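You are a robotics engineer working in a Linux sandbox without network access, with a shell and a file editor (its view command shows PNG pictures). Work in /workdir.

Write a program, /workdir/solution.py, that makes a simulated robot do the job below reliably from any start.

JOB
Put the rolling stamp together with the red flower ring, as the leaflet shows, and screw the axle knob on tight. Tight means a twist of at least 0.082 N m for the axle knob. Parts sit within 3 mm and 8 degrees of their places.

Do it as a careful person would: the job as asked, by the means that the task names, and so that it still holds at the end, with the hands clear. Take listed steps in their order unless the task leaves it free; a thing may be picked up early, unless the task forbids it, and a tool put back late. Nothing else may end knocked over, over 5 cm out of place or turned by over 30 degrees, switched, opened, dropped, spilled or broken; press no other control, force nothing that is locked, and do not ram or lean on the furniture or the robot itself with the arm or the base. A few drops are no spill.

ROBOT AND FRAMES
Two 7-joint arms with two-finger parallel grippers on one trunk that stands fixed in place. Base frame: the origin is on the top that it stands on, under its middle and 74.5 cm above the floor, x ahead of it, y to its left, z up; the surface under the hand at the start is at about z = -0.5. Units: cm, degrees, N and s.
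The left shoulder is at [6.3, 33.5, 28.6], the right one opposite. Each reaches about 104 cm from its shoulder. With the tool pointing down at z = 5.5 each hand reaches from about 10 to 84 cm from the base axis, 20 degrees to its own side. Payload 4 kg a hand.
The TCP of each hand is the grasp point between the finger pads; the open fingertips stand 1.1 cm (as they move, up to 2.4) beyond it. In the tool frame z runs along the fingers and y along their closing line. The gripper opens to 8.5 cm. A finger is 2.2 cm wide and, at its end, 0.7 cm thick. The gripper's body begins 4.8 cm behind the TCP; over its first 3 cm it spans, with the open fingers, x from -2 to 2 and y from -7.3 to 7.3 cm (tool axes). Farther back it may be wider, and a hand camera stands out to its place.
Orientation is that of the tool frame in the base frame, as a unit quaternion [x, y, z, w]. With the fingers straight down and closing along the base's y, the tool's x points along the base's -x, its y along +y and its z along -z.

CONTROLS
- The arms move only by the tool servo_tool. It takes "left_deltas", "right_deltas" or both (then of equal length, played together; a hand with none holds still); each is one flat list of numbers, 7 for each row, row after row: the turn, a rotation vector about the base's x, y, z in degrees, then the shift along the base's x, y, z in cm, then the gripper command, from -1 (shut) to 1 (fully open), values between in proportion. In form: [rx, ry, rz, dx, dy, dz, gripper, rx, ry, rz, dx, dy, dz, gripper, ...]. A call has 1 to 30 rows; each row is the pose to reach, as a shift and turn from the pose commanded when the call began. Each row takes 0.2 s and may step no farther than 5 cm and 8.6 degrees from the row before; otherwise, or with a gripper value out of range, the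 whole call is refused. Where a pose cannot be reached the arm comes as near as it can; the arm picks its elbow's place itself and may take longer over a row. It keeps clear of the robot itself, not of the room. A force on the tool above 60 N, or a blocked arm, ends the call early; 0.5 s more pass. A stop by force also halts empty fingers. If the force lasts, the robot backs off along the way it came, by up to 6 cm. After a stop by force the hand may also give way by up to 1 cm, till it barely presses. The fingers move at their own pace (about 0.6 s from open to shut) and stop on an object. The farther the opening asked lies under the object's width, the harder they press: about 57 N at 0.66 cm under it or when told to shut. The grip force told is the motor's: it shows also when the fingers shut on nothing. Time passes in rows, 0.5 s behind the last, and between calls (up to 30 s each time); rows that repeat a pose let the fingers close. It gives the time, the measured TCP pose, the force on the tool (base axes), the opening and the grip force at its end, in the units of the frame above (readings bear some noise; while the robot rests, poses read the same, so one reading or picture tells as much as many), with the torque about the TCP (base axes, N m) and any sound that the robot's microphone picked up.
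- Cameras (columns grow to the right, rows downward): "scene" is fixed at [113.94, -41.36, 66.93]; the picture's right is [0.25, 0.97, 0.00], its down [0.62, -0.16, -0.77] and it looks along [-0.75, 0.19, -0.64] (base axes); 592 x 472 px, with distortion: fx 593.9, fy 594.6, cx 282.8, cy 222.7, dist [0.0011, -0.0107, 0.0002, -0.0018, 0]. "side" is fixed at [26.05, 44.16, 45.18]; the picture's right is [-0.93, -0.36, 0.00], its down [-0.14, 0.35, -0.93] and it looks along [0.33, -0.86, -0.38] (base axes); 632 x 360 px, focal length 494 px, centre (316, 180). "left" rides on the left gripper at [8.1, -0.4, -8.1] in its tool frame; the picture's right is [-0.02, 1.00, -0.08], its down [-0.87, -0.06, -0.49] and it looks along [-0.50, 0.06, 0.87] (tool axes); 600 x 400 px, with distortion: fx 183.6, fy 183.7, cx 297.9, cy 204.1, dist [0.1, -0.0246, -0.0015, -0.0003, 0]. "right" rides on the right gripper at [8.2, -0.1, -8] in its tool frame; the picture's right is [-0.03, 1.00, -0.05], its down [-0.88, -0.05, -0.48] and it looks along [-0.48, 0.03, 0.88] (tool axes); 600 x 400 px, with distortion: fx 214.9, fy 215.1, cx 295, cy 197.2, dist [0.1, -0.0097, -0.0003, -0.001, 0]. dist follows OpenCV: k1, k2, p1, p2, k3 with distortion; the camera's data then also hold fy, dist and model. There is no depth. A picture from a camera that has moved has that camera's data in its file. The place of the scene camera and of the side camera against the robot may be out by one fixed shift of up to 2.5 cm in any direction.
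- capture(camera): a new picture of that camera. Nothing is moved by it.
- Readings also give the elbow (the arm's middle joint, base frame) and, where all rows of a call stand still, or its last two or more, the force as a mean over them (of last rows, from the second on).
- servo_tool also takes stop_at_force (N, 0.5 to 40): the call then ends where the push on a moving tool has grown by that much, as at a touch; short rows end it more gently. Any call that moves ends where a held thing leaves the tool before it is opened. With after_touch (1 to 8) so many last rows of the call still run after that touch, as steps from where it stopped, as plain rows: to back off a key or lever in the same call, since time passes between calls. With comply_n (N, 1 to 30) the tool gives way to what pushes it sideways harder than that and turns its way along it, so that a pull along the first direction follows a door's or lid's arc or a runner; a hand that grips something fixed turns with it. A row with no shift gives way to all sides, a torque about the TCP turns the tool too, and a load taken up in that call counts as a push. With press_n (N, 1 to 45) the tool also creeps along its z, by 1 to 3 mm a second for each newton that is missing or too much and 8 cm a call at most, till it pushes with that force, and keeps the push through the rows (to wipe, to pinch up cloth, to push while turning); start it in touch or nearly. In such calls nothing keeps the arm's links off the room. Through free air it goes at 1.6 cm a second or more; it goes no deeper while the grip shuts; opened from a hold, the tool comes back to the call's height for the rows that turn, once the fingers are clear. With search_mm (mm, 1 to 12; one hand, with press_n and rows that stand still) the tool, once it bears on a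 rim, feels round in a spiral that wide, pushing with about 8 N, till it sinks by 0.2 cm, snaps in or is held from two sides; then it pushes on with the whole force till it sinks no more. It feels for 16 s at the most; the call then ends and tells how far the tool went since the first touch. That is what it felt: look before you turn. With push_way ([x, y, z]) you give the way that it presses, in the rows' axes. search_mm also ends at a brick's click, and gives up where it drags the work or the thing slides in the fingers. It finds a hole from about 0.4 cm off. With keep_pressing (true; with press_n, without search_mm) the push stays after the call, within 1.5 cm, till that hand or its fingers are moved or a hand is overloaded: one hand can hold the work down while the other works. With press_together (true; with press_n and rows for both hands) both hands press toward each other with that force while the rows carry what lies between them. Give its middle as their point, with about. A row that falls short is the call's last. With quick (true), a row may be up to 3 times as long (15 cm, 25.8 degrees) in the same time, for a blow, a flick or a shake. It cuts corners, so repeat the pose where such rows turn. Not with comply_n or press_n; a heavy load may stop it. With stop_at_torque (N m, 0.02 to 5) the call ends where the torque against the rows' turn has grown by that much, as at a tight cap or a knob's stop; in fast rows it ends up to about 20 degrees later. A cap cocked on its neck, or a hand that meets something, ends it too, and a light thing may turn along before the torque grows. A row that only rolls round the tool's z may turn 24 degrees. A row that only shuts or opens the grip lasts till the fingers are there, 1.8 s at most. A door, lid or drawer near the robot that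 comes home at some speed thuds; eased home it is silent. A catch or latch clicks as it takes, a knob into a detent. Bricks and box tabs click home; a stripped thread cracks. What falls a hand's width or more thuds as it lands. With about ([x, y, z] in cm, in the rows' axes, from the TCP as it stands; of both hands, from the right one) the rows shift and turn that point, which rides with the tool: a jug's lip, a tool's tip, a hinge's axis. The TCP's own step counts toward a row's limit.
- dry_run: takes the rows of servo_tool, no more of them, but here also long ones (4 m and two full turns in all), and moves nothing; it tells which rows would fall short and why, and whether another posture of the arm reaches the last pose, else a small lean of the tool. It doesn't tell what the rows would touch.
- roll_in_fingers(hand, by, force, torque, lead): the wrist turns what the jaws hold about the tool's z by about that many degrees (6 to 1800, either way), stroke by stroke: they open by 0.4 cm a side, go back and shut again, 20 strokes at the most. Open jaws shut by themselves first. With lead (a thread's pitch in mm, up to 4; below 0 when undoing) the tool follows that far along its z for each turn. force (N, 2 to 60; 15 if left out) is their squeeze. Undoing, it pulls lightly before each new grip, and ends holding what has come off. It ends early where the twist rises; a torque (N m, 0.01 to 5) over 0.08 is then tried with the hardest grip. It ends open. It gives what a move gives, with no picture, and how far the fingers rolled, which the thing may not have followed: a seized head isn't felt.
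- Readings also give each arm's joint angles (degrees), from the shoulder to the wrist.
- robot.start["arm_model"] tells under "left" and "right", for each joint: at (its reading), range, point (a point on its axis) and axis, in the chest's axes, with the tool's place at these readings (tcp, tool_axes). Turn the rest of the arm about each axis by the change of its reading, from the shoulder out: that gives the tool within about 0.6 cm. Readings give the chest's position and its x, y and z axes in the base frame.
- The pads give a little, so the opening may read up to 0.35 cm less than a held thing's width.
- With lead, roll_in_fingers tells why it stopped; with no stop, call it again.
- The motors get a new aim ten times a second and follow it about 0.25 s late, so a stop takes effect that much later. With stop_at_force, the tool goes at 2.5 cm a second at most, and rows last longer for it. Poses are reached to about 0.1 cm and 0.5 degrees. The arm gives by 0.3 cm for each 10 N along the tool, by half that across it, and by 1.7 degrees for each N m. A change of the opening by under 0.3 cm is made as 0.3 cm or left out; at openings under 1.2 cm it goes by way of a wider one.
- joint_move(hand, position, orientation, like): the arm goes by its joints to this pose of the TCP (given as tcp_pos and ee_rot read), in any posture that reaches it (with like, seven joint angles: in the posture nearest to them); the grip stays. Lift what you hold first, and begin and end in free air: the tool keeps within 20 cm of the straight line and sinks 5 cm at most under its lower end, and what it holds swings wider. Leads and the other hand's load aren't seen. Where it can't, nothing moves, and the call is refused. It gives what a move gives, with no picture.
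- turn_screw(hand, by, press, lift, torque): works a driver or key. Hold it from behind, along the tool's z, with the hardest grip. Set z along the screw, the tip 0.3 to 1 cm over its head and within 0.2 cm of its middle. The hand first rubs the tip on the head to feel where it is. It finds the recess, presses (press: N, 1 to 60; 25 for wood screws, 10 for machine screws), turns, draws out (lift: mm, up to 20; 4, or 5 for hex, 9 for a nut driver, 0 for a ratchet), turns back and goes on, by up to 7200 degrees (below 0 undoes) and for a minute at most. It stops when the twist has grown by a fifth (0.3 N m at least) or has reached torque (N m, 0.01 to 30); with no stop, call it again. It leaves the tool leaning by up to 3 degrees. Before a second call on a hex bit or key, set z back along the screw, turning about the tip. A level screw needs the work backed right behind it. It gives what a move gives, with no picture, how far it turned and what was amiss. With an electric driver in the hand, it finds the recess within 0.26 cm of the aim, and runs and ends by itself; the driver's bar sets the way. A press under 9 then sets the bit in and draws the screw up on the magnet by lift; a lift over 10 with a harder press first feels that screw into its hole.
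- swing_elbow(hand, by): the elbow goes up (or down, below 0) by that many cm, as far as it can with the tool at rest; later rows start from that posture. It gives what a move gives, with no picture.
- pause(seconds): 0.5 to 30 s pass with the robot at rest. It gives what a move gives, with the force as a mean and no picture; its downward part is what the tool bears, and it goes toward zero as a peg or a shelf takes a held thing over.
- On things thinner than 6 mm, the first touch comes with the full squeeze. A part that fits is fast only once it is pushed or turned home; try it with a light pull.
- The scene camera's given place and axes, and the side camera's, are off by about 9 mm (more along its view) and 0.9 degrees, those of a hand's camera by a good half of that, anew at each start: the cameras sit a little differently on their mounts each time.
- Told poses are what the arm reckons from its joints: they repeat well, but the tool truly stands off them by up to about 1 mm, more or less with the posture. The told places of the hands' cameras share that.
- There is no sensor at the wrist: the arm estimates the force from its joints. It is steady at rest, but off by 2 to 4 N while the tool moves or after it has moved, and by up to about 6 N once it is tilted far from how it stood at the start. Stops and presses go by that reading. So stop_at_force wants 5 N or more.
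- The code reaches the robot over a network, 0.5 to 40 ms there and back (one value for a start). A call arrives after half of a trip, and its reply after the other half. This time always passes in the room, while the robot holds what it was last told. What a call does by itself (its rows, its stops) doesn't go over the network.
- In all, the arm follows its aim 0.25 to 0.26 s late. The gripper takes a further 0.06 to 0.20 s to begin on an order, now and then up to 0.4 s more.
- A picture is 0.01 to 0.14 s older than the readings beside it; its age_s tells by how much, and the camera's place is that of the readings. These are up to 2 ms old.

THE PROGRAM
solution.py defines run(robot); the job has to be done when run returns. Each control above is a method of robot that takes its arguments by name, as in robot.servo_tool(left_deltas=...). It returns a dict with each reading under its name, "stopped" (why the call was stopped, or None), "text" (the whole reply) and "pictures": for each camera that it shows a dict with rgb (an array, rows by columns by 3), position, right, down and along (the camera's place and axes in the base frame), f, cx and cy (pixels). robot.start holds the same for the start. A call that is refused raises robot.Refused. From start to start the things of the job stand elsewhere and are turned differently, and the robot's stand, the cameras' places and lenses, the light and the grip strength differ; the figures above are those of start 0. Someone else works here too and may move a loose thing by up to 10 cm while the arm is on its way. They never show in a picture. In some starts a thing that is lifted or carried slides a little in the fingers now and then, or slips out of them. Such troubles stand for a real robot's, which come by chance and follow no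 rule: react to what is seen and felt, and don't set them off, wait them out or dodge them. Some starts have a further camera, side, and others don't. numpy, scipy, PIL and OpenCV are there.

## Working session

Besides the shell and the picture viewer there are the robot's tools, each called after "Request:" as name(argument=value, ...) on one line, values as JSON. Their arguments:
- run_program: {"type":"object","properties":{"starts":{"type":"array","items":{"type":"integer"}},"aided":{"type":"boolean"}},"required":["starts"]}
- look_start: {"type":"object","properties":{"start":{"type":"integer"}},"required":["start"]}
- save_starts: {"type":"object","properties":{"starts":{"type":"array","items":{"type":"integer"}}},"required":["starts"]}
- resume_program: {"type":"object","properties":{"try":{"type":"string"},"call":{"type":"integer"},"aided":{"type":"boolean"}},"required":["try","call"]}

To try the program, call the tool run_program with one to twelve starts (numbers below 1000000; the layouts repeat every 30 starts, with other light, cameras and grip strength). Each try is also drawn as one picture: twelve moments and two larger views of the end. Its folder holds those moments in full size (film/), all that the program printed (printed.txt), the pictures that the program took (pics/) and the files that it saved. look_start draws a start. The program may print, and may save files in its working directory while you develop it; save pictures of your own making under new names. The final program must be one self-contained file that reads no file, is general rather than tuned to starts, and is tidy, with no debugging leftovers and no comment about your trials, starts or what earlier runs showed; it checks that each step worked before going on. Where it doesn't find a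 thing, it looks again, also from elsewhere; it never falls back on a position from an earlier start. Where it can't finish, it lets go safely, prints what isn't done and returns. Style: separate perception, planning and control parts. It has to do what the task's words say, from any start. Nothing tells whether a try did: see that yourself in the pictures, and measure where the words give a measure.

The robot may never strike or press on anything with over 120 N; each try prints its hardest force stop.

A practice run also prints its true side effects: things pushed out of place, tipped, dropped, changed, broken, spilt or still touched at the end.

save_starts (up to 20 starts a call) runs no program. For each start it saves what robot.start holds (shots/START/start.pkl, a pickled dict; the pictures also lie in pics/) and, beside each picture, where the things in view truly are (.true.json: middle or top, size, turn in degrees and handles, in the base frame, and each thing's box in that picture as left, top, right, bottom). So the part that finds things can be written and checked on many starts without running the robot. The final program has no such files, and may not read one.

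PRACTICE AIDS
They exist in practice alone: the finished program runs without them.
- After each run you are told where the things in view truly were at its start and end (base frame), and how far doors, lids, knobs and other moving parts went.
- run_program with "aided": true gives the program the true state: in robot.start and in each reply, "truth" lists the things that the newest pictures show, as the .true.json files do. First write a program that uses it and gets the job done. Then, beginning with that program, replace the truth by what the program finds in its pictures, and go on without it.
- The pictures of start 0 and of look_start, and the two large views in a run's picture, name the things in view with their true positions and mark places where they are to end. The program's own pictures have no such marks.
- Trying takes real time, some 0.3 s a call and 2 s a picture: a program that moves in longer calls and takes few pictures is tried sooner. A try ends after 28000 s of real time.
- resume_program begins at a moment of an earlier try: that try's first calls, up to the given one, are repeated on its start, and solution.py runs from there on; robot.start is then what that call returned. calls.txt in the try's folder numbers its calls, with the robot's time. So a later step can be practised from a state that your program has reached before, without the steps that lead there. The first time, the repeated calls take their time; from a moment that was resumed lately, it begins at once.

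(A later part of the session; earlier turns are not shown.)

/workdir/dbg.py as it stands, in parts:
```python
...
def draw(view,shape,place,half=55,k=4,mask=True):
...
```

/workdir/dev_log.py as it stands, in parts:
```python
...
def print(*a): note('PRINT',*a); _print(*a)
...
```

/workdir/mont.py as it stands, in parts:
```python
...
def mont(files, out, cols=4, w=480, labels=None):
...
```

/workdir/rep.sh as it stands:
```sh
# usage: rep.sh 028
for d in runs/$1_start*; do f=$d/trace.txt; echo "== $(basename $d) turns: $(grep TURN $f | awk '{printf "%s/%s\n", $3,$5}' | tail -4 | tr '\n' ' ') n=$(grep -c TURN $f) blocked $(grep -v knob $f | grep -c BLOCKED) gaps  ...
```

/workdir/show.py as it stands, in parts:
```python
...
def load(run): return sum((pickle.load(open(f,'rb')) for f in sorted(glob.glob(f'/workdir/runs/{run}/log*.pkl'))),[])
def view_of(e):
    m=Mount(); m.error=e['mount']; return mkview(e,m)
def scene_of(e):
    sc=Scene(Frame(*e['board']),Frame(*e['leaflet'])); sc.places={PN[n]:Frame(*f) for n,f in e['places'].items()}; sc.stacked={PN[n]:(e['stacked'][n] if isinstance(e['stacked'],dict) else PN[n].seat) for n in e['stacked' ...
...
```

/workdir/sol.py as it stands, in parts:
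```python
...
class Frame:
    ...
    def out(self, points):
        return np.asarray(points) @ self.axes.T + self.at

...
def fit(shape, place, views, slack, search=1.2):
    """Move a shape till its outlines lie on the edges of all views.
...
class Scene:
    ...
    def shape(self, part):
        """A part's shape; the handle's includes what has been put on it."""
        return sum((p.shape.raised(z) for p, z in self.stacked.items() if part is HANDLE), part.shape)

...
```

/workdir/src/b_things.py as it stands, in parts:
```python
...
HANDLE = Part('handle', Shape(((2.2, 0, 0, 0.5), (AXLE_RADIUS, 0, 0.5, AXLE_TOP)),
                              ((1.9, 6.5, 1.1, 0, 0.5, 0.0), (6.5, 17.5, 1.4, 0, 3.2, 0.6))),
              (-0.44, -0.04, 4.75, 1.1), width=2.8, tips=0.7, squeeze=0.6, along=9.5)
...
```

Request:
run_program(starts=[6,65,70,73,74,75,77,78,79,80,81,82], aided=true)

```text
start 6: the program ran to its end; ended at 535 s after 282 calls; force stops 0; side effects: none; picture: runs/030_start6/film.png
truly, at the start (base frame, cm): roller handle middle [43.9, 51.3, 3.5], turned 40.0 degrees; spacer middle [61.5, 63.4, 0.7], turned -74.0 degrees; roller drum middle [20.5, 44.6, 1.8], turned 108.0 degrees; flower ring middle [30.2, 53.7, 1.5], turned -52.0 degrees; side disc middle [34.0, 32.6, 0.8], turned -53.0 degrees; axle knob middle [51.3, 42.8, 0.9], turned 28.0 degrees; rolling stamp leaflet middle [45.4, 17.9, 12.8], turned -140.0 degrees; dot ring middle [59.1, 53.9, 1.5], turned -143.0 degrees; project board middle [41.3, 49.1, -0.1], turned -143.0 degrees
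truly, at the end (base frame, cm): roller handle middle [38.3, 48.4, 3.5], turned -95.0 degrees; spacer middle [39.0, 56.0, 1.2], turned -56.0 degrees; roller drum middle [39.0, 56.0, 3.3], turned 120.0 degrees; flower ring middle [39.0, 56.0, 3.4], turned -44.0 degrees; side disc middle [39.0, 56.0, 5.4], turned 44.0 degrees; axle knob middle [39.0, 56.0, 6.7], turned 67.0 degrees; project board middle [41.4, 49.1, -0.1], turned -143.0 degrees; dot ring middle [59.1, 53.9, 1.5], turned -143.0 degrees; rolling stamp leaflet middle [45.4, 17.9, 12.8], turned -140.0 degrees
The stamp is put together and its axle knob is tight.
calls 282 pics 52 clock 535.2 real 1185

start 65: the program ran to its end; ended at 506 s after 267 calls; force stops 0; side effects: none; picture: runs/030_start65/film.png
truly, at the start (base frame, cm): roller handle middle [55.3, -5.8, 3.5], turned 178.0 degrees; spacer middle [76.7, -18.8, 0.7], turned -166.0 degrees; roller drum middle [71.8, -13.0, 1.7], turned 0.0 degrees; flower ring middle [49.0, -13.4, 1.5], turned -171.0 degrees; side disc middle [52.7, -20.1, 0.8], turned 6.0 degrees; axle knob middle [40.5, -13.7, 0.8], turned -161.0 degrees; rolling stamp leaflet middle [42.6, -40.0, 12.7], turned 148.0 degrees; project board middle [59.3, -13.6, -0.2], turned 145.0 degrees; dot ring middle [69.3, -29.1, 1.5], turned 145.0 degrees
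truly, at the end (base frame, cm): roller handle middle [55.2, -5.6, 3.5], turned 178.0 degrees; spacer middle [62.9, -5.9, 1.2], turned -138.0 degrees; roller drum middle [62.9, -5.9, 3.2], turned 23.0 degrees; flower ring middle [62.9, -5.9, 3.4], turned -153.0 degrees; side disc middle [62.9, -5.9, 5.4], turned 31.0 degrees; axle knob middle [62.9, -6.0, 6.7], turned -151.0 degrees; rolling stamp leaflet middle [42.6, -40.0, 12.7], turned 148.0 degrees; project board middle [59.3, -13.6, -0.2], turned 145.0 degrees; dot ring middle [69.2, -29.0, 1.5], turned 145.0 degrees
The stamp is put together and its axle knob is tight.
calls 267 pics 47 clock 505.9 real 1142

start 70: the program ran to its end; ended at 337 s after 181 calls; force stops 0; side effects: none; picture: runs/030_start70/film.png
truly, at the start (base frame, cm): roller handle middle [46.0, -15.2, 3.3], turned 22.0 degrees; spacer middle [65.6, -30.7, 0.5], turned 28.0 degrees; roller drum middle [65.1, -20.9, 1.5], turned -79.0 degrees; flower ring middle [45.2, -34.1, 1.3], turned -94.0 degrees; side disc middle [30.6, -22.3, 0.6], turned 168.0 degrees; axle knob middle [71.1, -37.7, 0.6], turned 122.0 degrees; rolling stamp leaflet middle [32.3, -48.9, 12.6], turned 134.0 degrees; project board middle [53.5, -27.2, -0.4], turned 140.0 degrees; dot ring middle [62.1, -43.5, 1.3], turned 140.0 degrees
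truly, at the end (base frame, cm): roller handle middle [44.5, -15.4, 3.3], turned 35.0 degrees; spacer middle [45.1, -24.4, 0.5], turned 62.0 degrees; roller drum middle [65.1, -20.9, 1.5], turned -79.0 degrees; flower ring middle [45.2, -34.1, 1.3], turned -94.0 degrees; side disc middle [30.6, -22.3, 0.6], turned 168.0 degrees; axle knob middle [71.1, -37.7, 0.6], turned 122.0 degrees; rolling stamp leaflet middle [32.3, -48.9, 12.6], turned 134.0 degrees; project board middle [53.5, -27.2, -0.4], turned 140.0 degrees; dot ring middle [62.1, -43.5, 1.3], turned 140.0 degrees
the handle is not where it was; trying again
the handle is not where it was; trying again
the spacer is not on the axle; trying again
the right hand did not arrive (stopped in row 3 (right hand): the held thing left the tool; the commanded pose is now the measured one); trying again
the spacer is not on the axle; trying again
the handle is not where it was; trying again
the handle is not where it was; trying again
the spacer is not on the axle. Not done: putting on the spacer, putting on the drum, putting on the flower ring, putting on the side disc, putting on the axle knob, screwing the axle knob tight.
calls 181 pics 60 clock 336.9 real 479

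start 73: the program ran to its end; ended at 524 s after 268 calls; force stops 0; side effects: none; picture: runs/030_start73/film.png
truly, at the start (base frame, cm): roller handle middle [25.4, 51.2, 3.9], turned -147.0 degrees; spacer middle [60.8, 63.4, 1.0], turned -123.0 degrees; roller drum middle [32.5, 41.1, 2.1], turned -97.0 degrees; flower ring middle [43.1, 34.8, 1.9], turned -48.0 degrees; side disc middle [22.3, 40.2, 1.1], turned 91.0 degrees; axle knob middle [32.3, 29.9, 1.2], turned -4.0 degrees; project board middle [40.3, 46.0, 0.2], turned -153.0 degrees; dot ring middle [58.6, 47.6, 1.9], turned -153.0 degrees; rolling stamp leaflet middle [55.5, 15.4, 13.1], turned -150.0 degrees
truly, at the end (base frame, cm): roller handle middle [45.5, 52.2, 3.9], turned -116.0 degrees; spacer middle [48.8, 59.2, 1.5], turned -116.0 degrees; roller drum middle [48.9, 59.2, 3.6], turned -25.0 degrees; flower ring middle [48.9, 59.2, 3.8], turned -8.0 degrees; side disc middle [48.9, 59.2, 5.7], turned 140.0 degrees; axle knob middle [48.9, 59.1, 7.1], turned 109.0 degrees; project board middle [40.3, 46.1, 0.2], turned -153.0 degrees; dot ring middle [58.6, 47.6, 1.9], turned -153.0 degrees; rolling stamp leaflet middle [55.5, 15.4, 13.1], turned -150.0 degrees
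The stamp is put together and its axle knob is tight.
calls 268 pics 49 clock 523.7 real 1141

start 74: the program ran to its end; ended at 512 s after 268 calls; force stops 0; side effects: none; picture: runs/030_start74/film.png
truly, at the start (base frame, cm): roller handle middle [36.9, 45.1, 3.4], turned -91.0 degrees; spacer middle [52.8, 45.3, 0.6], turned 149.0 degrees; roller drum middle [43.6, 31.0, 1.6], turned -137.0 degrees; flower ring middle [60.4, 62.0, 1.4], turned 113.0 degrees; side disc middle [27.7, 21.0, 0.7], turned 88.0 degrees; axle knob middle [21.8, 27.8, 0.7], turned -90.0 degrees; rolling stamp leaflet middle [54.9, 10.7, 12.7], turned -137.0 degrees; project board middle [43.4, 43.7, -0.3], turned -143.0 degrees; dot ring middle [61.2, 48.3, 1.4], turned -143.0 degrees
truly, at the end (base frame, cm): roller handle middle [36.9, 44.9, 3.4], turned -92.0 degrees; spacer middle [37.1, 52.6, 1.1], turned -178.0 degrees; roller drum middle [37.2, 52.6, 3.1], turned -89.0 degrees; flower ring middle [37.1, 52.6, 3.3], turned 128.0 degrees; side disc middle [37.1, 52.6, 5.3], turned 162.0 degrees; axle knob middle [37.2, 52.6, 6.6], turned -26.0 degrees; project board middle [43.4, 43.7, -0.3], turned -143.0 degrees; dot ring middle [61.2, 48.3, 1.4], turned -143.0 degrees; rolling stamp leaflet middle [54.9, 10.7, 12.7], turned -137.0 degrees
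The stamp is put together and its axle knob is tight.
calls 268 pics 50 clock 511.5 real 1126

start 75: the program ran to its end; ended at 617 s after 338 calls; force stops 0; side effects: none; picture: runs/030_start75/film.png
truly, at the start (base frame, cm): roller handle middle [64.0, 12.8, 4.0], turned 17.0 degrees; spacer middle [84.8, 15.1, 1.2], turned -123.0 degrees; roller drum middle [50.4, 29.7, 2.2], turned -48.0 degrees; flower ring middle [61.1, 22.5, 2.0], turned 142.0 degrees; side disc middle [45.9, 11.0, 1.3], turned 125.0 degrees; axle knob middle [53.7, 4.7, 1.3], turned -167.0 degrees; rolling stamp leaflet middle [60.4, -10.5, 13.2], turned -179.0 degrees; project board middle [62.4, 16.6, 0.3], turned 178.0 degrees
truly, at the end (base frame, cm): roller handle middle [49.0, 19.0, 4.0], turned -45.0 degrees; spacer middle [43.6, 24.3, 1.7], turned -64.0 degrees; roller drum middle [43.5, 24.4, 3.7], turned -43.0 degrees; flower ring middle [43.5, 24.4, 3.9], turned 148.0 degrees; side disc middle [43.5, 24.4, 5.9], turned 164.0 degrees; axle knob middle [43.5, 24.4, 7.2], turned -135.0 degrees; rolling stamp leaflet middle [60.4, -10.5, 13.2], turned -179.0 degrees
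the left hand did not arrive (stopped in row 12 (left hand): the held thing left the tool; the commanded pose is now the measured one); trying again
the spacer is not on the axle; trying again
The stamp is put together and its axle knob is tight.
calls 338 pics 56 clock 617.3 real 1264

start 77: the program ran to its end; ended at 505 s after 264 calls; force stops 0; side effects: none; picture: runs/030_start77/film.png
truly, at the start (base frame, cm): roller handle middle [44.8, 29.8, 3.7], turned -102.0 degrees; spacer middle [91.7, 44.4, 0.9], turned -67.0 degrees; roller drum middle [47.8, 12.6, 1.9], turned 21.0 degrees; flower ring middle [69.4, 28.4, 1.7], turned -138.0 degrees; side disc middle [60.1, 41.0, 1.0], turned -129.0 degrees; axle knob middle [70.7, 41.8, 1.0], turned -39.0 degrees; rolling stamp leaflet middle [64.3, 0.0, 13.0], turned -167.0 degrees
truly, at the end (base frame, cm): roller handle middle [48.7, 27.7, 3.7], turned -72.0 degrees; spacer middle [46.3, 34.9, 1.4], turned -50.0 degrees; roller drum middle [46.4, 35.0, 3.4], turned 69.0 degrees; flower ring middle [46.4, 34.9, 3.6], turned -111.0 degrees; side disc middle [46.3, 34.9, 5.6], turned -115.0 degrees; axle knob middle [46.3, 35.0, 6.9], turned -24.0 degrees; rolling stamp leaflet middle [64.3, 0.0, 13.0], turned -167.0 degrees
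The stamp is put together and its axle knob is tight.
calls 264 pics 49 clock 504.6 real 1090

start 78: the program ran to its end; ended at 525 s after 272 calls; force stops 0; side effects: none; picture: runs/030_start78/film.png
truly, at the start (base frame, cm): roller handle middle [50.1, 29.5, 4.0], turned -4.0 degrees; spacer middle [50.9, 8.9, 1.1], turned 154.0 degrees; roller drum middle [72.5, 25.0, 2.2], turned -122.0 degrees; flower ring middle [29.9, 20.9, 1.9], turned -74.0 degrees; side disc middle [35.0, 28.5, 1.2], turned 22.0 degrees; axle knob middle [58.4, 17.0, 1.3], turned -89.0 degrees; project board middle [47.7, 17.0, 0.3], turned -177.0 degrees; rolling stamp leaflet middle [54.1, -10.9, 13.2], turned -176.0 degrees; dot ring middle [65.1, 11.0, 1.9], turned -177.0 degrees
truly, at the end (base frame, cm): roller handle middle [40.0, 20.2, 4.0], turned -125.0 degrees; spacer middle [44.3, 26.4, 1.6], turned -164.0 degrees; roller drum middle [44.3, 26.5, 3.7], turned -110.0 degrees; flower ring middle [44.3, 26.4, 3.8], turned 13.0 degrees; side disc middle [44.3, 26.4, 5.8], turned 76.0 degrees; axle knob middle [44.3, 26.4, 7.2], turned -68.0 degrees; rolling stamp leaflet middle [54.1, -10.9, 13.2], turned -176.0 degrees
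The stamp is put together and its axle knob is tight.
calls 272 pics 48 clock 524.8 real 1128

start 79: the program ran to its end; ended at 342 s after 196 calls; force stops 0; side effects: none; picture: runs/030_start79/film.png
truly, at the start (base frame, cm): roller handle middle [40.4, 22.1, 3.4], turned -31.0 degrees; spacer middle [54.9, 9.3, 0.6], turned -73.0 degrees; roller drum middle [20.7, 28.0, 1.6], turned 122.0 degrees; flower ring middle [65.3, 23.8, 1.4], turned 58.0 degrees; side disc middle [22.2, 9.3, 0.7], turned 150.0 degrees; axle knob middle [68.9, 16.8, 0.7], turned 127.0 degrees; rolling stamp leaflet middle [36.9, -11.5, 12.6], turned 170.0 degrees; project board middle [47.6, 19.3, -0.3], turned 178.0 degrees; dot ring middle [64.4, 11.8, 1.4], turned 178.0 degrees
truly, at the end (base frame, cm): roller handle middle [40.4, 22.1, 3.4], turned -31.0 degrees; spacer middle [53.8, 28.7, 0.6], turned -41.0 degrees; roller drum middle [20.7, 28.0, 1.6], turned 122.0 degrees; flower ring middle [65.3, 23.8, 1.4], turned 58.0 degrees; side disc middle [22.2, 9.3, 0.7], turned 150.0 degrees; axle knob middle [68.9, 16.8, 0.7], turned 127.0 degrees; rolling stamp leaflet middle [36.9, -11.5, 12.6], turned 170.0 degrees; project board middle [47.6, 19.3, -0.3], turned 178.0 degrees
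the handle is not where it was; trying again
the handle is not where it was; trying again
the handle is not where it was; trying again
the handle is not where it was; trying again
the handle is not where it was; trying again
the handle is not where it was; trying again
the handle is not where it was; trying again
the handle is not where it was. Not done: putting on the spacer, putting on the drum, putting on the flower ring, putting on the side disc, putting on the axle knob, screwing the axle knob tight.
calls 196 pics 66 clock 341.9 real 488

start 80: the program ran to its end; ended at 352 s after 198 calls; force stops 0; side effects: none; picture: runs/030_start80/film.png
truly, at the start (base frame, cm): roller handle middle [50.9, -27.2, 3.4], turned 21.0 degrees; spacer middle [55.8, -41.2, 0.6], turned -162.0 degrees; roller drum middle [39.8, -14.2, 1.6], turned -178.0 degrees; flower ring middle [70.5, -36.4, 1.4], turned -145.0 degrees; side disc middle [45.1, -10.2, 0.5], turned -60.0 degrees; axle knob middle [37.1, -36.1, 0.7], turned -113.0 degrees; rolling stamp leaflet middle [29.3, -52.4, 12.6], turned 131.0 degrees; dot ring middle [56.7, -49.4, 1.4], turned 137.0 degrees; project board middle [49.1, -32.7, -0.3], turned 137.0 degrees
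truly, at the end (base frame, cm): roller handle middle [45.1, -24.0, 3.4], turned 50.0 degrees; spacer middle [52.3, -42.4, 0.6], turned -150.0 degrees; roller drum middle [39.8, -14.2, 1.6], turned -178.0 degrees; flower ring middle [70.5, -36.4, 1.4], turned -145.0 degrees; side disc middle [45.1, -10.2, 0.5], turned -60.0 degrees; axle knob middle [37.1, -36.1, 0.7], turned -113.0 degrees; rolling stamp leaflet middle [29.3, -52.4, 12.6], turned 131.0 degrees; project board middle [49.1, -32.7, -0.3], turned 137.0 degrees; dot ring middle [56.7, -49.4, 1.4], turned 137.0 degrees
the handle is not where it was; trying again
the handle is not where it was; trying again
the handle is not where it was; trying again
the handle is not where it was; trying again
the handle is not where it was; trying again
the handle is not where it was; trying again
the handle is not where it was; trying again
the spacer is not on the axle. Not done: putting on the spacer, putting on the drum, putting on the flower ring, putting on the side disc, putting on the axle knob, screwing the axle knob tight.
calls 198 pics 65 clock 351.9 real 522

start 81: the program ran to its end; ended at 623 s after 326 calls; force stops 0; side effects: none; picture: runs/030_start81/film.png
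truly, at the start (base frame, cm): roller handle middle [63.4, -19.8, 3.3], turned -165.0 degrees; spacer middle [49.7, -10.6, 0.4], turned 68.0 degrees; roller drum middle [39.1, -19.6, 1.5], turned 25.0 degrees; flower ring middle [51.3, -28.4, 1.2], turned -4.0 degrees; side disc middle [28.5, -14.2, 0.5], turned 67.0 degrees; axle knob middle [38.0, -29.4, 0.6], turned 139.0 degrees; rolling stamp leaflet middle [29.9, -47.8, 12.5], turned 133.0 degrees; project board middle [53.3, -26.2, -0.4], turned 139.0 degrees; dot ring middle [61.5, -42.7, 1.2], turned 139.0 degrees
truly, at the end (base frame, cm): roller handle middle [43.1, -14.9, 3.3], turned 157.0 degrees; spacer middle [50.2, -17.9, 0.9], turned 74.0 degrees; roller drum middle [50.2, -17.8, 3.0], turned 82.0 degrees; flower ring middle [50.2, -17.9, 3.1], turned 25.0 degrees; side disc middle [50.2, -17.8, 5.1], turned 108.0 degrees; axle knob middle [50.2, -17.8, 6.5], turned -175.0 degrees; rolling stamp leaflet middle [30.8, -46.8, 12.5], turned 130.0 degrees; project board middle [53.4, -26.2, -0.4], turned 139.0 degrees; dot ring middle [61.5, -42.7, 1.2], turned 139.0 degrees
the right hand did not arrive (stopped in row 6 (right hand): the held thing left the tool; the commanded pose is now the measured one); trying again
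the drum is not on the axle; trying again
the right hand did not arrive (stopped in row 6 (right hand): the held thing left the tool; the commanded pose is now the measured one); trying again
the drum is not on the axle; trying again
the fingers met something beside the handle; trying again
the handle has been moved; trying again
The stamp is put together and its axle knob is tight.
calls 326 pics 62 clock 623.0 real 1214

start 82: the program ran to its end; ended at 512 s after 266 calls; force stops 0; side effects: none; picture: runs/030_start82/film.png
truly, at the start (base frame, cm): roller handle middle [64.4, -23.9, 3.1], turned 134.0 degrees; spacer middle [51.3, -4.3, 0.3], turned -63.0 degrees; roller drum middle [80.1, -27.3, 1.3], turned -179.0 degrees; flower ring middle [66.3, -15.0, 1.1], turned -3.0 degrees; side disc middle [38.3, -1.5, -0.3], turned 115.0 degrees; axle knob middle [52.7, -7.4, 0.4], turned 23.0 degrees; rolling stamp leaflet middle [35.5, -44.8, 12.3], turned 156.0 degrees; project board middle [61.1, -25.7, -0.6], turned 144.0 degrees; dot ring middle [70.9, -41.2, 1.1], turned 144.0 degrees
truly, at the end (base frame, cm): roller handle middle [64.4, -24.1, 3.1], turned 133.0 degrees; spacer middle [69.6, -29.7, 0.8], turned -143.0 degrees; roller drum middle [69.7, -29.7, 2.8], turned -171.0 degrees; flower ring middle [69.6, -29.7, 3.0], turned 8.0 degrees; side disc middle [69.7, -29.7, 5.0], turned 89.0 degrees; axle knob middle [69.7, -29.7, 6.3], turned 21.0 degrees; rolling stamp leaflet middle [35.5, -44.8, 12.3], turned 156.0 degrees; project board middle [61.2, -25.7, -0.6], turned 144.0 degrees
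The stamp is put together and its axle knob is tight.
calls 266 pics 47 clock 511.7 real 1152
```

```bash
cd /workdir && export OMP_NUM_THREADS=1 && bash rep.sh 030; cat > t18.py <<'E'
# support of the handle in measure_axle pictures
from show import *
ims=[];lab=[]
for d in sorted(glob.glob('runs/'+sys.argv[1]+'_*')):
    run=d.split('/')[1]; L=load(run); out=[]
    for e in L:
        if 'measure_axle' in e['stack']:
            sc=scene_of(e); v=view_of(e); pl=sc.places[HANDLE]
            q,s=fit(sc.shape(HANDLE),pl,[v],(1,1,.3,.01,.01,3))
            if not out: ims.append(draw(v,sc.shape(HANDLE),q,110,2.2)); lab.append(run+' %.2f'%s)
            out.append('%d:%.2f'%(len(sc.stacked),s))
    print(run,' '.join(out))
mont(ims,'v/a.png',4,484,lab)
E
python t18.py 030
```

```text
== 030_start6 turns: 0/5.92 0/5.87 0/5.82 1/5.81  n=17 blocked 0 gaps -0.00 0.02 0.01 -0.00 -0.01 0.07  minelbow 46.42 lifts 2 0
== 030_start65 turns: 0/5.97 0/5.92 1/5.90 1/5.90  n=16 blocked 1 gaps 0.04 0.03 0.06 0.06 0.05 0.02  minelbow 44.7 lifts 14 0
== 030_start70 turns:  n=0 blocked 0 gaps -0.69 -0.70 -0.71  minelbow 53.59 lifts 0 0
== 030_start73 turns: 0/5.97 0/5.92 1/5.90 1/5.90  n=16 blocked 0 gaps 0.06 0.04 0.06 0.05 0.04 0.03  minelbow 43.49 lifts 4 0
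== 030_start74 turns: 0/5.97 0/5.92 1/5.90 1/5.90  n=16 blocked 1 gaps -0.01 -0.02 -0.02 -0.05 -0.03 -0.03  minelbow 47.3 lifts 2 0
== 030_start75 turns: 0/5.92 0/5.87 1/5.87 1/5.86  n=17 blocked 24 gaps -0.76 -0.01 -0.01 0.01 0.01 -0.04 0.02  minelbow 41.79 lifts 0 1
== 030_start77 turns: 0/5.97 0/5.92 1/5.87 1/5.87  n=16 blocked 0 gaps 0.04 0.03 0.03 0.01 0.02 0.04  minelbow 40.0 lifts 1 0
== 030_start78 turns: 1/5.90 0/5.90 0/5.84 1/5.84  n=18 blocked 0 gaps -0.06 -0.06 -0.01 -0.04 -0.05 -0.02  minelbow 46.58 lifts 2 0
== 030_start79 turns:  n=0 blocked 0 gaps  minelbow 48.4 lifts 1 0
== 030_start80 turns:  n=0 blocked 0 gaps -0.74  minelbow 57.6 lifts 1 0
== 030_start81 turns: 0/5.92 0/5.87 0/5.82 1/5.81  n=17 blocked 5 gaps 0.03 -0.67 -0.76 0.04 0.06 0.06 0.01 0.11  minelbow 51.92 lifts 3 0
== 030_start82 turns: 0/5.97 0/5.92 1/5.90 1/5.89  n=16 blocked 0 gaps -0.03 -0.00 0.01 -0.03 -0.04 -0.04  minelbow 44.08 lifts 15 0
030_start6 0:0.76 1:0.79 1:0.81 2:0.70 2:0.72 3:0.83 3:0.81 4:0.59 4:0.76 5:0.75 5:0.50 5:0.80 5:0.81 5:0.83
030_start65 0:0.84 1:0.78 1:0.80 2:0.82 2:0.83 3:0.90 3:0.90 4:0.74 4:0.71 5:0.83 5:0.82 5:0.79 5:0.80 5:0.78
030_start70 0:0.78 0:0.79 0:0.79 0:0.81 0:0.76 0:0.82 0:0.81 0:0.83 1:0.59 1:0.59 0:0.82 0:0.76 0:0.77 0:0.80 0:0.76 0:0.81 0:0.79 0:0.83 1:0.59
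030_start73 0:0.78 1:0.75 1:0.74 2:0.74 2:0.74 3:0.88 3:0.86 4:0.67 4:0.68 5:0.73 5:0.70 5:0.70 5:0.69 5:0.76
030_start74 0:0.79 1:0.80 1:0.78 2:0.73 2:0.73 3:0.86 3:0.86 4:0.63 4:0.59 5:0.69 5:0.68 5:0.64 5:0.66 5:0.70
030_start75 1:0.55 0:0.72 1:0.78 1:0.76 2:0.57 2:0.57 3:0.80 3:0.78 4:0.55 4:0.57 5:0.57 5:0.57 5:0.55 5:0.60 5:0.56
030_start77 0:0.70 1:0.79 1:0.79 2:0.69 2:0.69 3:0.81 3:0.81 4:0.61 4:0.58 5:0.61 5:0.66 5:0.60 5:0.54 5:0.54
030_start78 0:0.77 1:0.79 1:0.78 2:0.73 2:0.72 3:0.86 3:0.85 4:0.58 4:0.55 5:0.65 5:0.65 5:0.61 5:0.61 5:0.61 5:0.59 5:0.62
030_start79 0:0.82 0:0.80 0:0.83 0:0.79 0:0.80 0:0.83 0:0.80 0:0.80 0:0.79 0:0.82 0:0.80 0:0.84 0:0.81 0:0.82 0:0.82 0:0.83 0:0.80 0:0.83 0:0.81 0:0.83 0:0.80 0:0.83 0:0.84 0:0.84 0:0.80 0:0.84 0:0.80 0:0.83 0:0.82 0:0.84 0:0.84 0:0.81
030_start80 0:0.76 0:0.81 0:0.76 0:0.80 0:0.77 0:0.80 0:0.78 0:0.80 0:0.73 0:0.79 0:0.77 0:0.77 0:0.75 0:0.79 0:0.78 0:0.82 0:0.76 0:0.79 0:0.79 0:0.78 0:0.73 0:0.80 0:0.78 0:0.80 0:0.76 0:0.78 0:0.78 0:0.78 1:0.59
030_start81 0:0.84 1:0.85 2:0.65 2:0.66 1:0.84 2:0.74 2:0.74 3:0.88 3:0.88 4:0.61 4:0.63 5:0.62 5:0.48 5:0.44 5:0.63 5:0.78 5:0.63 5:0.87
030_start82 0:0.79 1:0.83 1:0.81 2:0.78 2:0.76 3:0.88 3:0.88 4:0.62 4:0.61 5:0.70 5:0.68 5:0.65 5:0.67 5:0.68
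```

View /workdir/v/a.png

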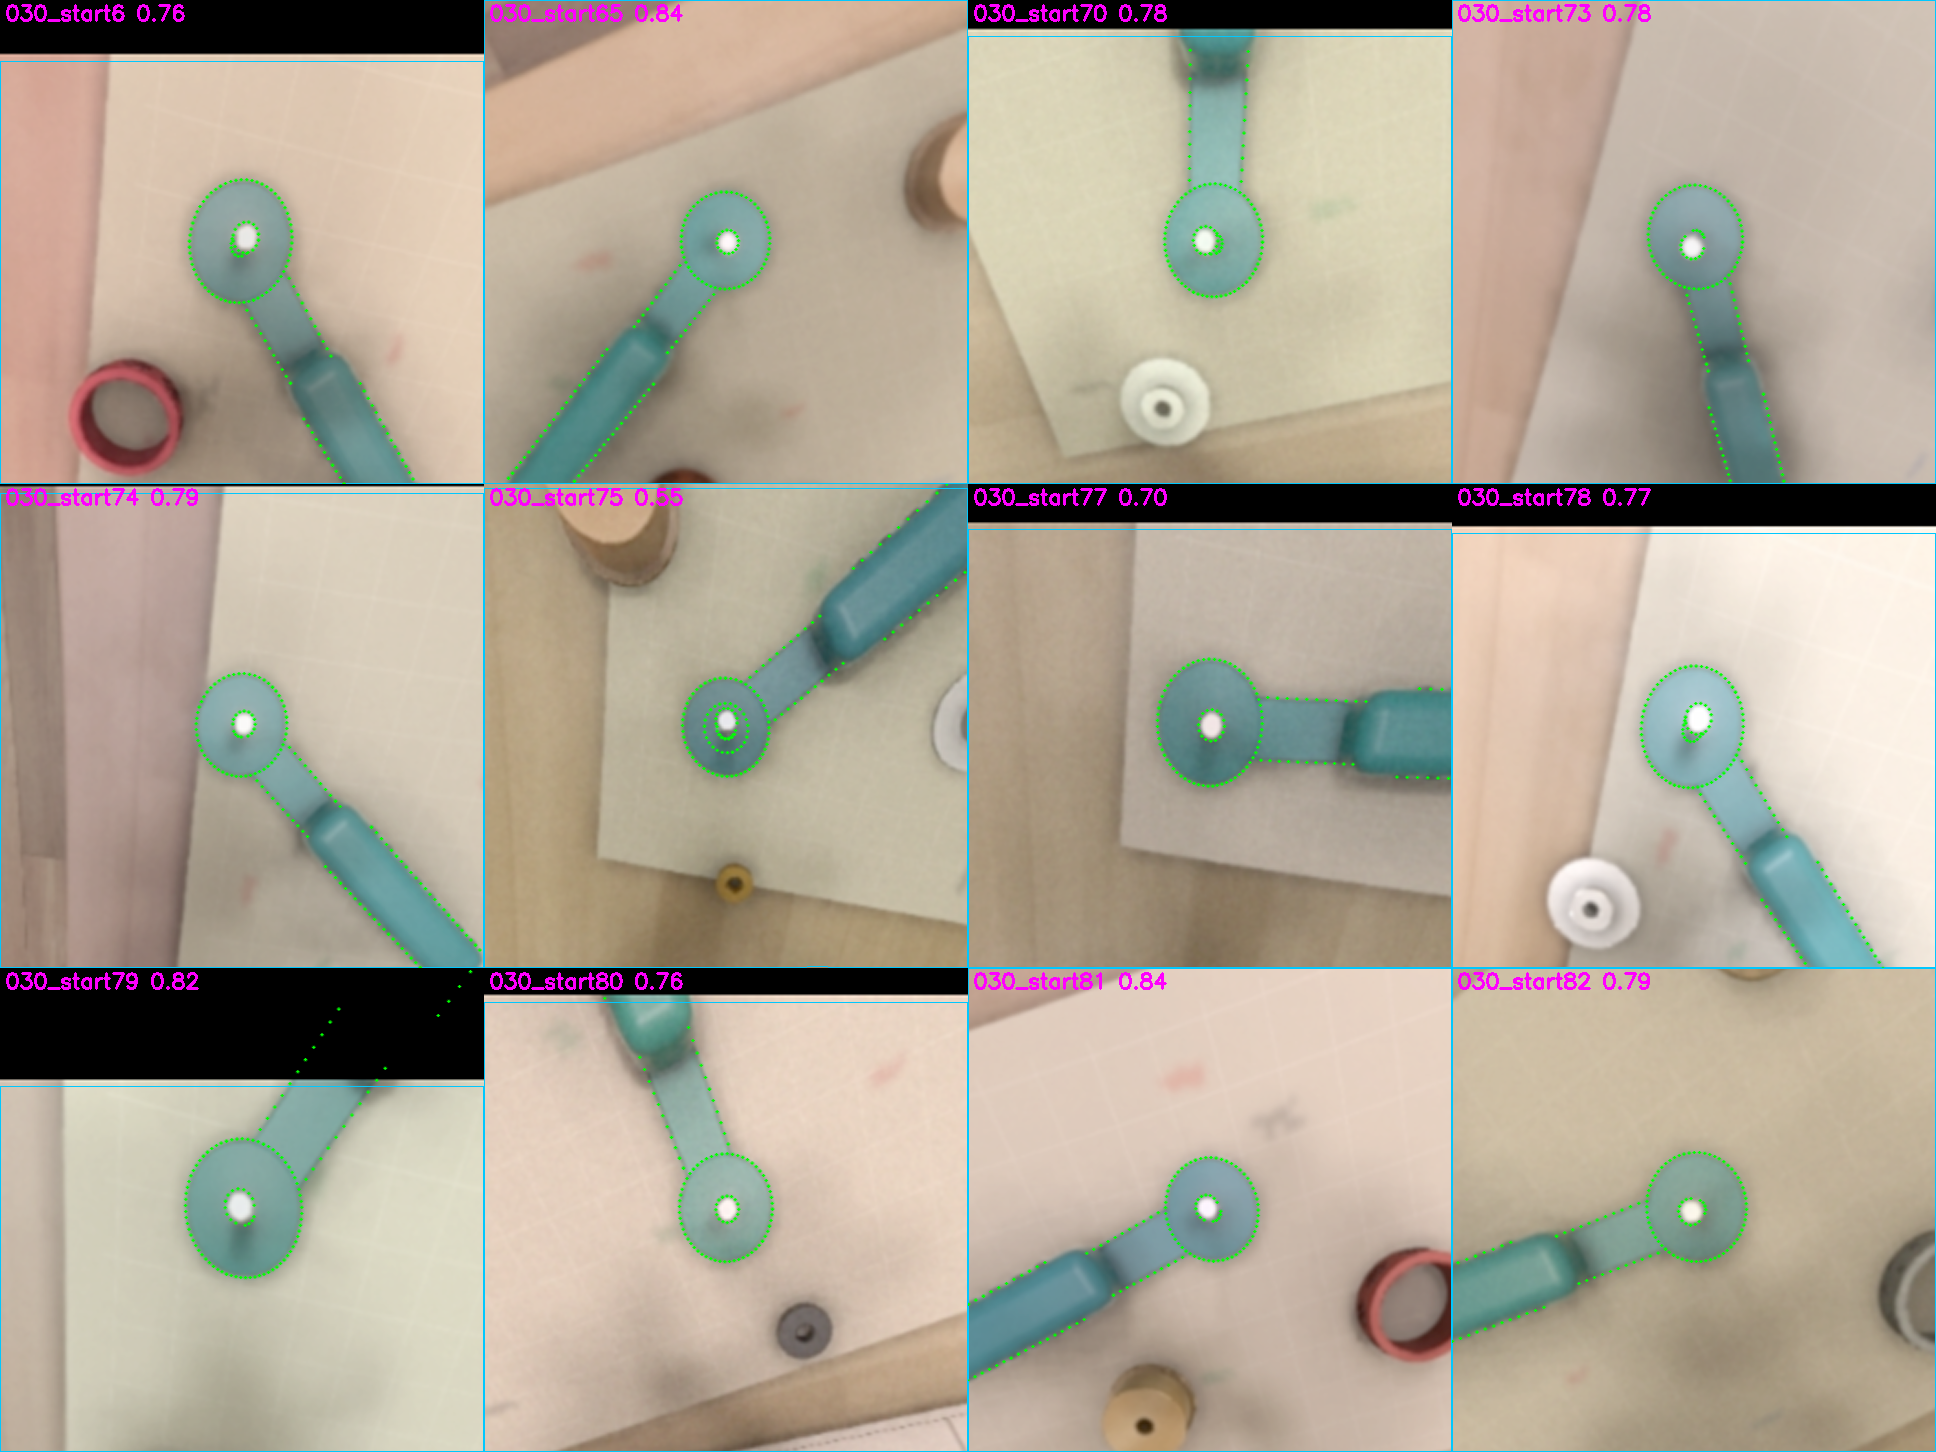

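```bash
cd /workdir && grep -n -B25 -A30 "met something beside the handle" runs/030_start81/trace.txt | cut -c1-260
```

```text
267-   hold axle knob [0.05  0.    2.624] px [-2.69  0.85] None true (array([-0.04,  0.  , -0.04]), 1)
268-207 r t 351.2 ['mount', 'thread_on'] [49.49, -17.49, 9.11] F [-1.5, 0.1, 3.0] T 0.23 el 62.49 w 2.73 26.8  
269-   TAP axle knob ok [-0.045  0.008  6.62 ] [-1.5  0.1  3. ]
270-208 r t 353.0 ['release', 'set_jaws'] [49.49, -17.49, 9.1] F [0.1, 0.4, -0.5] T 0.27 el 62.49 w 3.92 0.7  
271-209 r t 353.9 ['release', 'rise'] [49.47, -17.47, 10.45] F [1.7, 0.6, -0.6] T -0.03 el 63.1 w 3.92 0.1  
272-210 r t 354.9 ['release', 'rise'] [49.53, -17.5, 11.82] F [0.4, 0.1, -0.1] T 0.0 el 63.6 w 3.92 0.0  
273-211 r t 356.7 ['look_from', 'travel'] [42.81, -22.11, 15.48] F [2.0, 0.2, -0.7] T -0.01 el 67.59 w 3.92 0.0  
274-212 pic ['mount', 'sits', 'measure_axle', 'look_from']
275-   axle (array([ 49.45, -17.51,  -0.13]), np.float64(149.3), array([ 0.01,  0.08, -0.03]))
276-213 r t 358.8 ['sits', 'travel'] [49.41, -17.5, 11.44] F [0.6, 1.4, -0.1] T 0.17 el 63.6 w 1.44 0.0  
277-214 r t 360.9 ['mount', 'sits'] [49.39, -17.61, 10.26] F [0.9, 0.0, 0.4] T 0.11 el 63.11 w 1.44 0.0 stopped in row 8 (right hand): the force on the tool changed by as muc 
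278-   PRESS gap 0.01 {'stop_at_force': 8}
279-215 r t 361.8 ['sits', 'rise'] [49.47, -17.52, 11.77] F [-0.6, 0.1, -0.8] T 0.01 el 63.71 w 1.44 0.1  
280-216 r t 362.8 ['sits', 'rise'] [49.38, -17.61, 11.86] F [-0.4, -0.1, -0.8] T 0.03 el 63.8 w 1.44 0.0  
281-   SITS axle knob True
282-217 r t 364.6 ['look_from', 'travel'] [43.64, -23.27, 15.49] F [1.7, 0.5, -1.7] T 0.04 el 67.47 w 3.85 0.0  
283-218 pic ['tighten_knob', 'hold_handle', 'measure_axle', 'look_from']
284-   axle (array([ 49.46, -17.49,  -0.13]), np.float64(149.3), array([ 0.02,  0.1 , -0.03]))
285-219 l t 369.7 ['hold_handle', 'travel'] [31.63, -6.93, 9.21] F [-1.1, 1.0, -1.5] T 0.02 el 63.41 w 5.53 0.1  
286-220 l t 372.6 ['tighten_knob', 'hold_handle'] [34.19, -8.47, 5.63] F [-2.5, 1.7, -2.4] T -0.13 el 60.12 w 5.53 0.1 stopped in row 6 (left hand): the force on the tool changed by as much 
287-221 r t 374.4 ['release', 'set_jaws'] [43.64, -23.26, 15.48] F [1.7, 0.6, -1.5] T 0.05 el 67.47 w 4.93 0.0  
288-222 r t 376.7 ['let_go', 'travel'] [39.95, -34.61, 33.98] F [0.7, -0.1, -1.9] T 0.09 el 70.59 w 4.93 0.1  
289-223 l t 377.9 ['free_handle', 'set_jaws'] [34.17, -8.47, 5.64] F [-1.3, 2.2, -1.6] T -0.09 el 60.0 w 5.53 0.1  
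290-224 l t 379.8 ['let_go', 'free_handle'] [29.81, -5.83, 11.75] F [-1.7, 1.2, -1.8] T -0.21 el 65.31 w 5.53 0.0  
291-225 l t 384.8 ['free_handle', 'travel'] [39.98, 35.59, 34.01] F [-1.0, -1.8, -0.6] T -0.03 el 70.52 w 5.53 0.0  
292:PRINT the fingers met something beside the handle; trying again
293-226 r t 387.2 ['look_from', 'travel'] [42.7, -22.11, 15.53] F [1.4, 0.8, -1.5] T 0.05 el 67.78 w 3.85 0.1  
294-227 pic ['tighten_knob', 'hold_handle', 'measure_axle', 'look_from']
295-   axle (array([ 50.2 , -17.75,  -0.13]), np.float64(157.4), array([-0.04,  0.04, -0.03]))
296-228 r t 389.1 ['release', 'set_jaws'] [42.71, -22.12, 15.44] F [2.6, 0.7, -1.5] T 0.1 el 67.71 w 4.93 0.0  
297-PRINT the handle has been moved; trying again
298-229 r t 390.8 ['look_from', 'travel'] [44.34, -23.41, 15.48] F [0.7, 0.1, -1.4] T 0.03 el 67.2 w 3.85 0.0  
299-230 pic ['tighten_knob', 'hold_handle', 'measure_axle', 'look_from']
300-   axle (array([ 50.21, -17.76,  -0.13]), np.float64(157.4), array([-0.03,  0.02, -0.03]))
301-231 l t 397.4 ['hold_handle', 'travel'] [33.99, -10.99, 10.71] F [-0.9, 1.5, -0.7] T -0.11 el 56.89 w 5.53 0.0  
302-232 l t 401.4 ['tighten_knob', 'hold_handle'] [36.56, -12.09, 3.12] F [-2.6, 1.7, 0.2] T -0.16 el 51.92 w 5.53 0.1  
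303-233 l t 402.9 ['close_on', 'set_jaws'] [36.55, -12.1, 3.14] F [-2.5, 1.5, 0.4] T -0.1 el 51.92 w 2.8 33.4  
304-234 r t 404.3 ['look_from', 'travel'] [44.34, -23.42, 15.49] F [0.8, 0.3, -1.4] T 0.05 el 67.2 w 3.85 0.0  
305-235 pic ['screw_home', 'reach_knob', 'measure_axle', 'look_from']
306-   axle (array([ 50.2 , -17.79,  -0.13]), np.float64(157.3), array([ 0.06, -0.  , -0.03]))
307-236 r t 406.3 ['reach_knob', 'travel'] [50.13, -17.76, 11.64] F [0.5, 0.1, 0.3] T 0.02 el 63.4 w 3.85 0.1  
308-237 r t 408.4 ['screw_home', 'reach_knob'] [50.24, -17.78, 9.17] F [0.8, 0.3, -1.0] T 0.18 el 62.31 w 3.85 0.1  
309-238 r t 410.2 ['screw_home', 'turn_knob'] [50.2, -17.76, 9.18] F [1.3, -0.5, -2.1] T 0.14 el 61.4 w 3.85 0.1  
310-239 r t 411.5 ['close_on', 'set_jaws'] [50.21, -17.76, 9.18] F [1.5, -0.7, -1.5] T 0.14 el 61.4 w 2.76 14.3  
311-240 r t 416.1 ['screw_home', 'turn_knob'] [50.23, -17.79, 9.13] F [1.1, 0.0, -0.1] T 0.18 el 62.3 w 2.76 14.9  
312-241 r t 417.4 ['turn_knob', 'set_jaws'] [50.23, -17.79, 9.13] F [0.9, -0.1, -0.4] T 0.16 el 62.3 w 3.81 0.0  
313-   TURN twist 0 height 6.60
314-242 r t 420.5 ['screw_home', 'turn_knob'] [50.21, -17.82, 9.1] F [1.0, -1.2, -0.6] T -0.05 el 61.2 w 3.81 0.0  
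315-243 r t 421.8 ['close_on', 'set_jaws'] [50.23, -17.79, 9.1] F [1.2, -0.9, 0.2] T -0.03 el 61.21 w 2.76 16.7  
316-244 r t 428.0 ['screw_home', 'turn_knob'] [50.23, -17.77, 9.06] F [1.0, 0.8, -0.5] T 0.07 el 62.3 w 2.76 16.6  
317-245 r t 429.3 ['turn_knob', 'set_jaws'] [50.23, -17.76, 9.15] F [1.2, 0.3, -0.8] T 0.04 el 62.42 w 3.81 0.0  
318-   TURN twist 0 height 6.55
319-246 r t 432.4 ['screw_home', 'turn_knob'] [50.18, -17.79, 9.03] F [2.2, 0.7, -2.9] T 0.1 el 60.99 w 3.81 0.1  
320-247 r t 433.9 ['close_on', 'set_jaws'] [50.2, -17.79, 9.03] F [2.6, 0.7, -2.8] T 0.12 el 61.01 w 2.76 17.0  
321-248 r t 438.5 ['screw_home', 'turn_knob'] [50.22, -17.7, 9.03] F [1.2, 1.3, -0.3] T 0.06 el 62.41 w 2.76 16.8  
322-249 r t 440.1 ['turn_knob', 'set_jaws'] [50.21, -17.7, 9.03] F [1.2, 1.2, -0.5] T 0.08 el 62.41 w 3.81 0.0  
```

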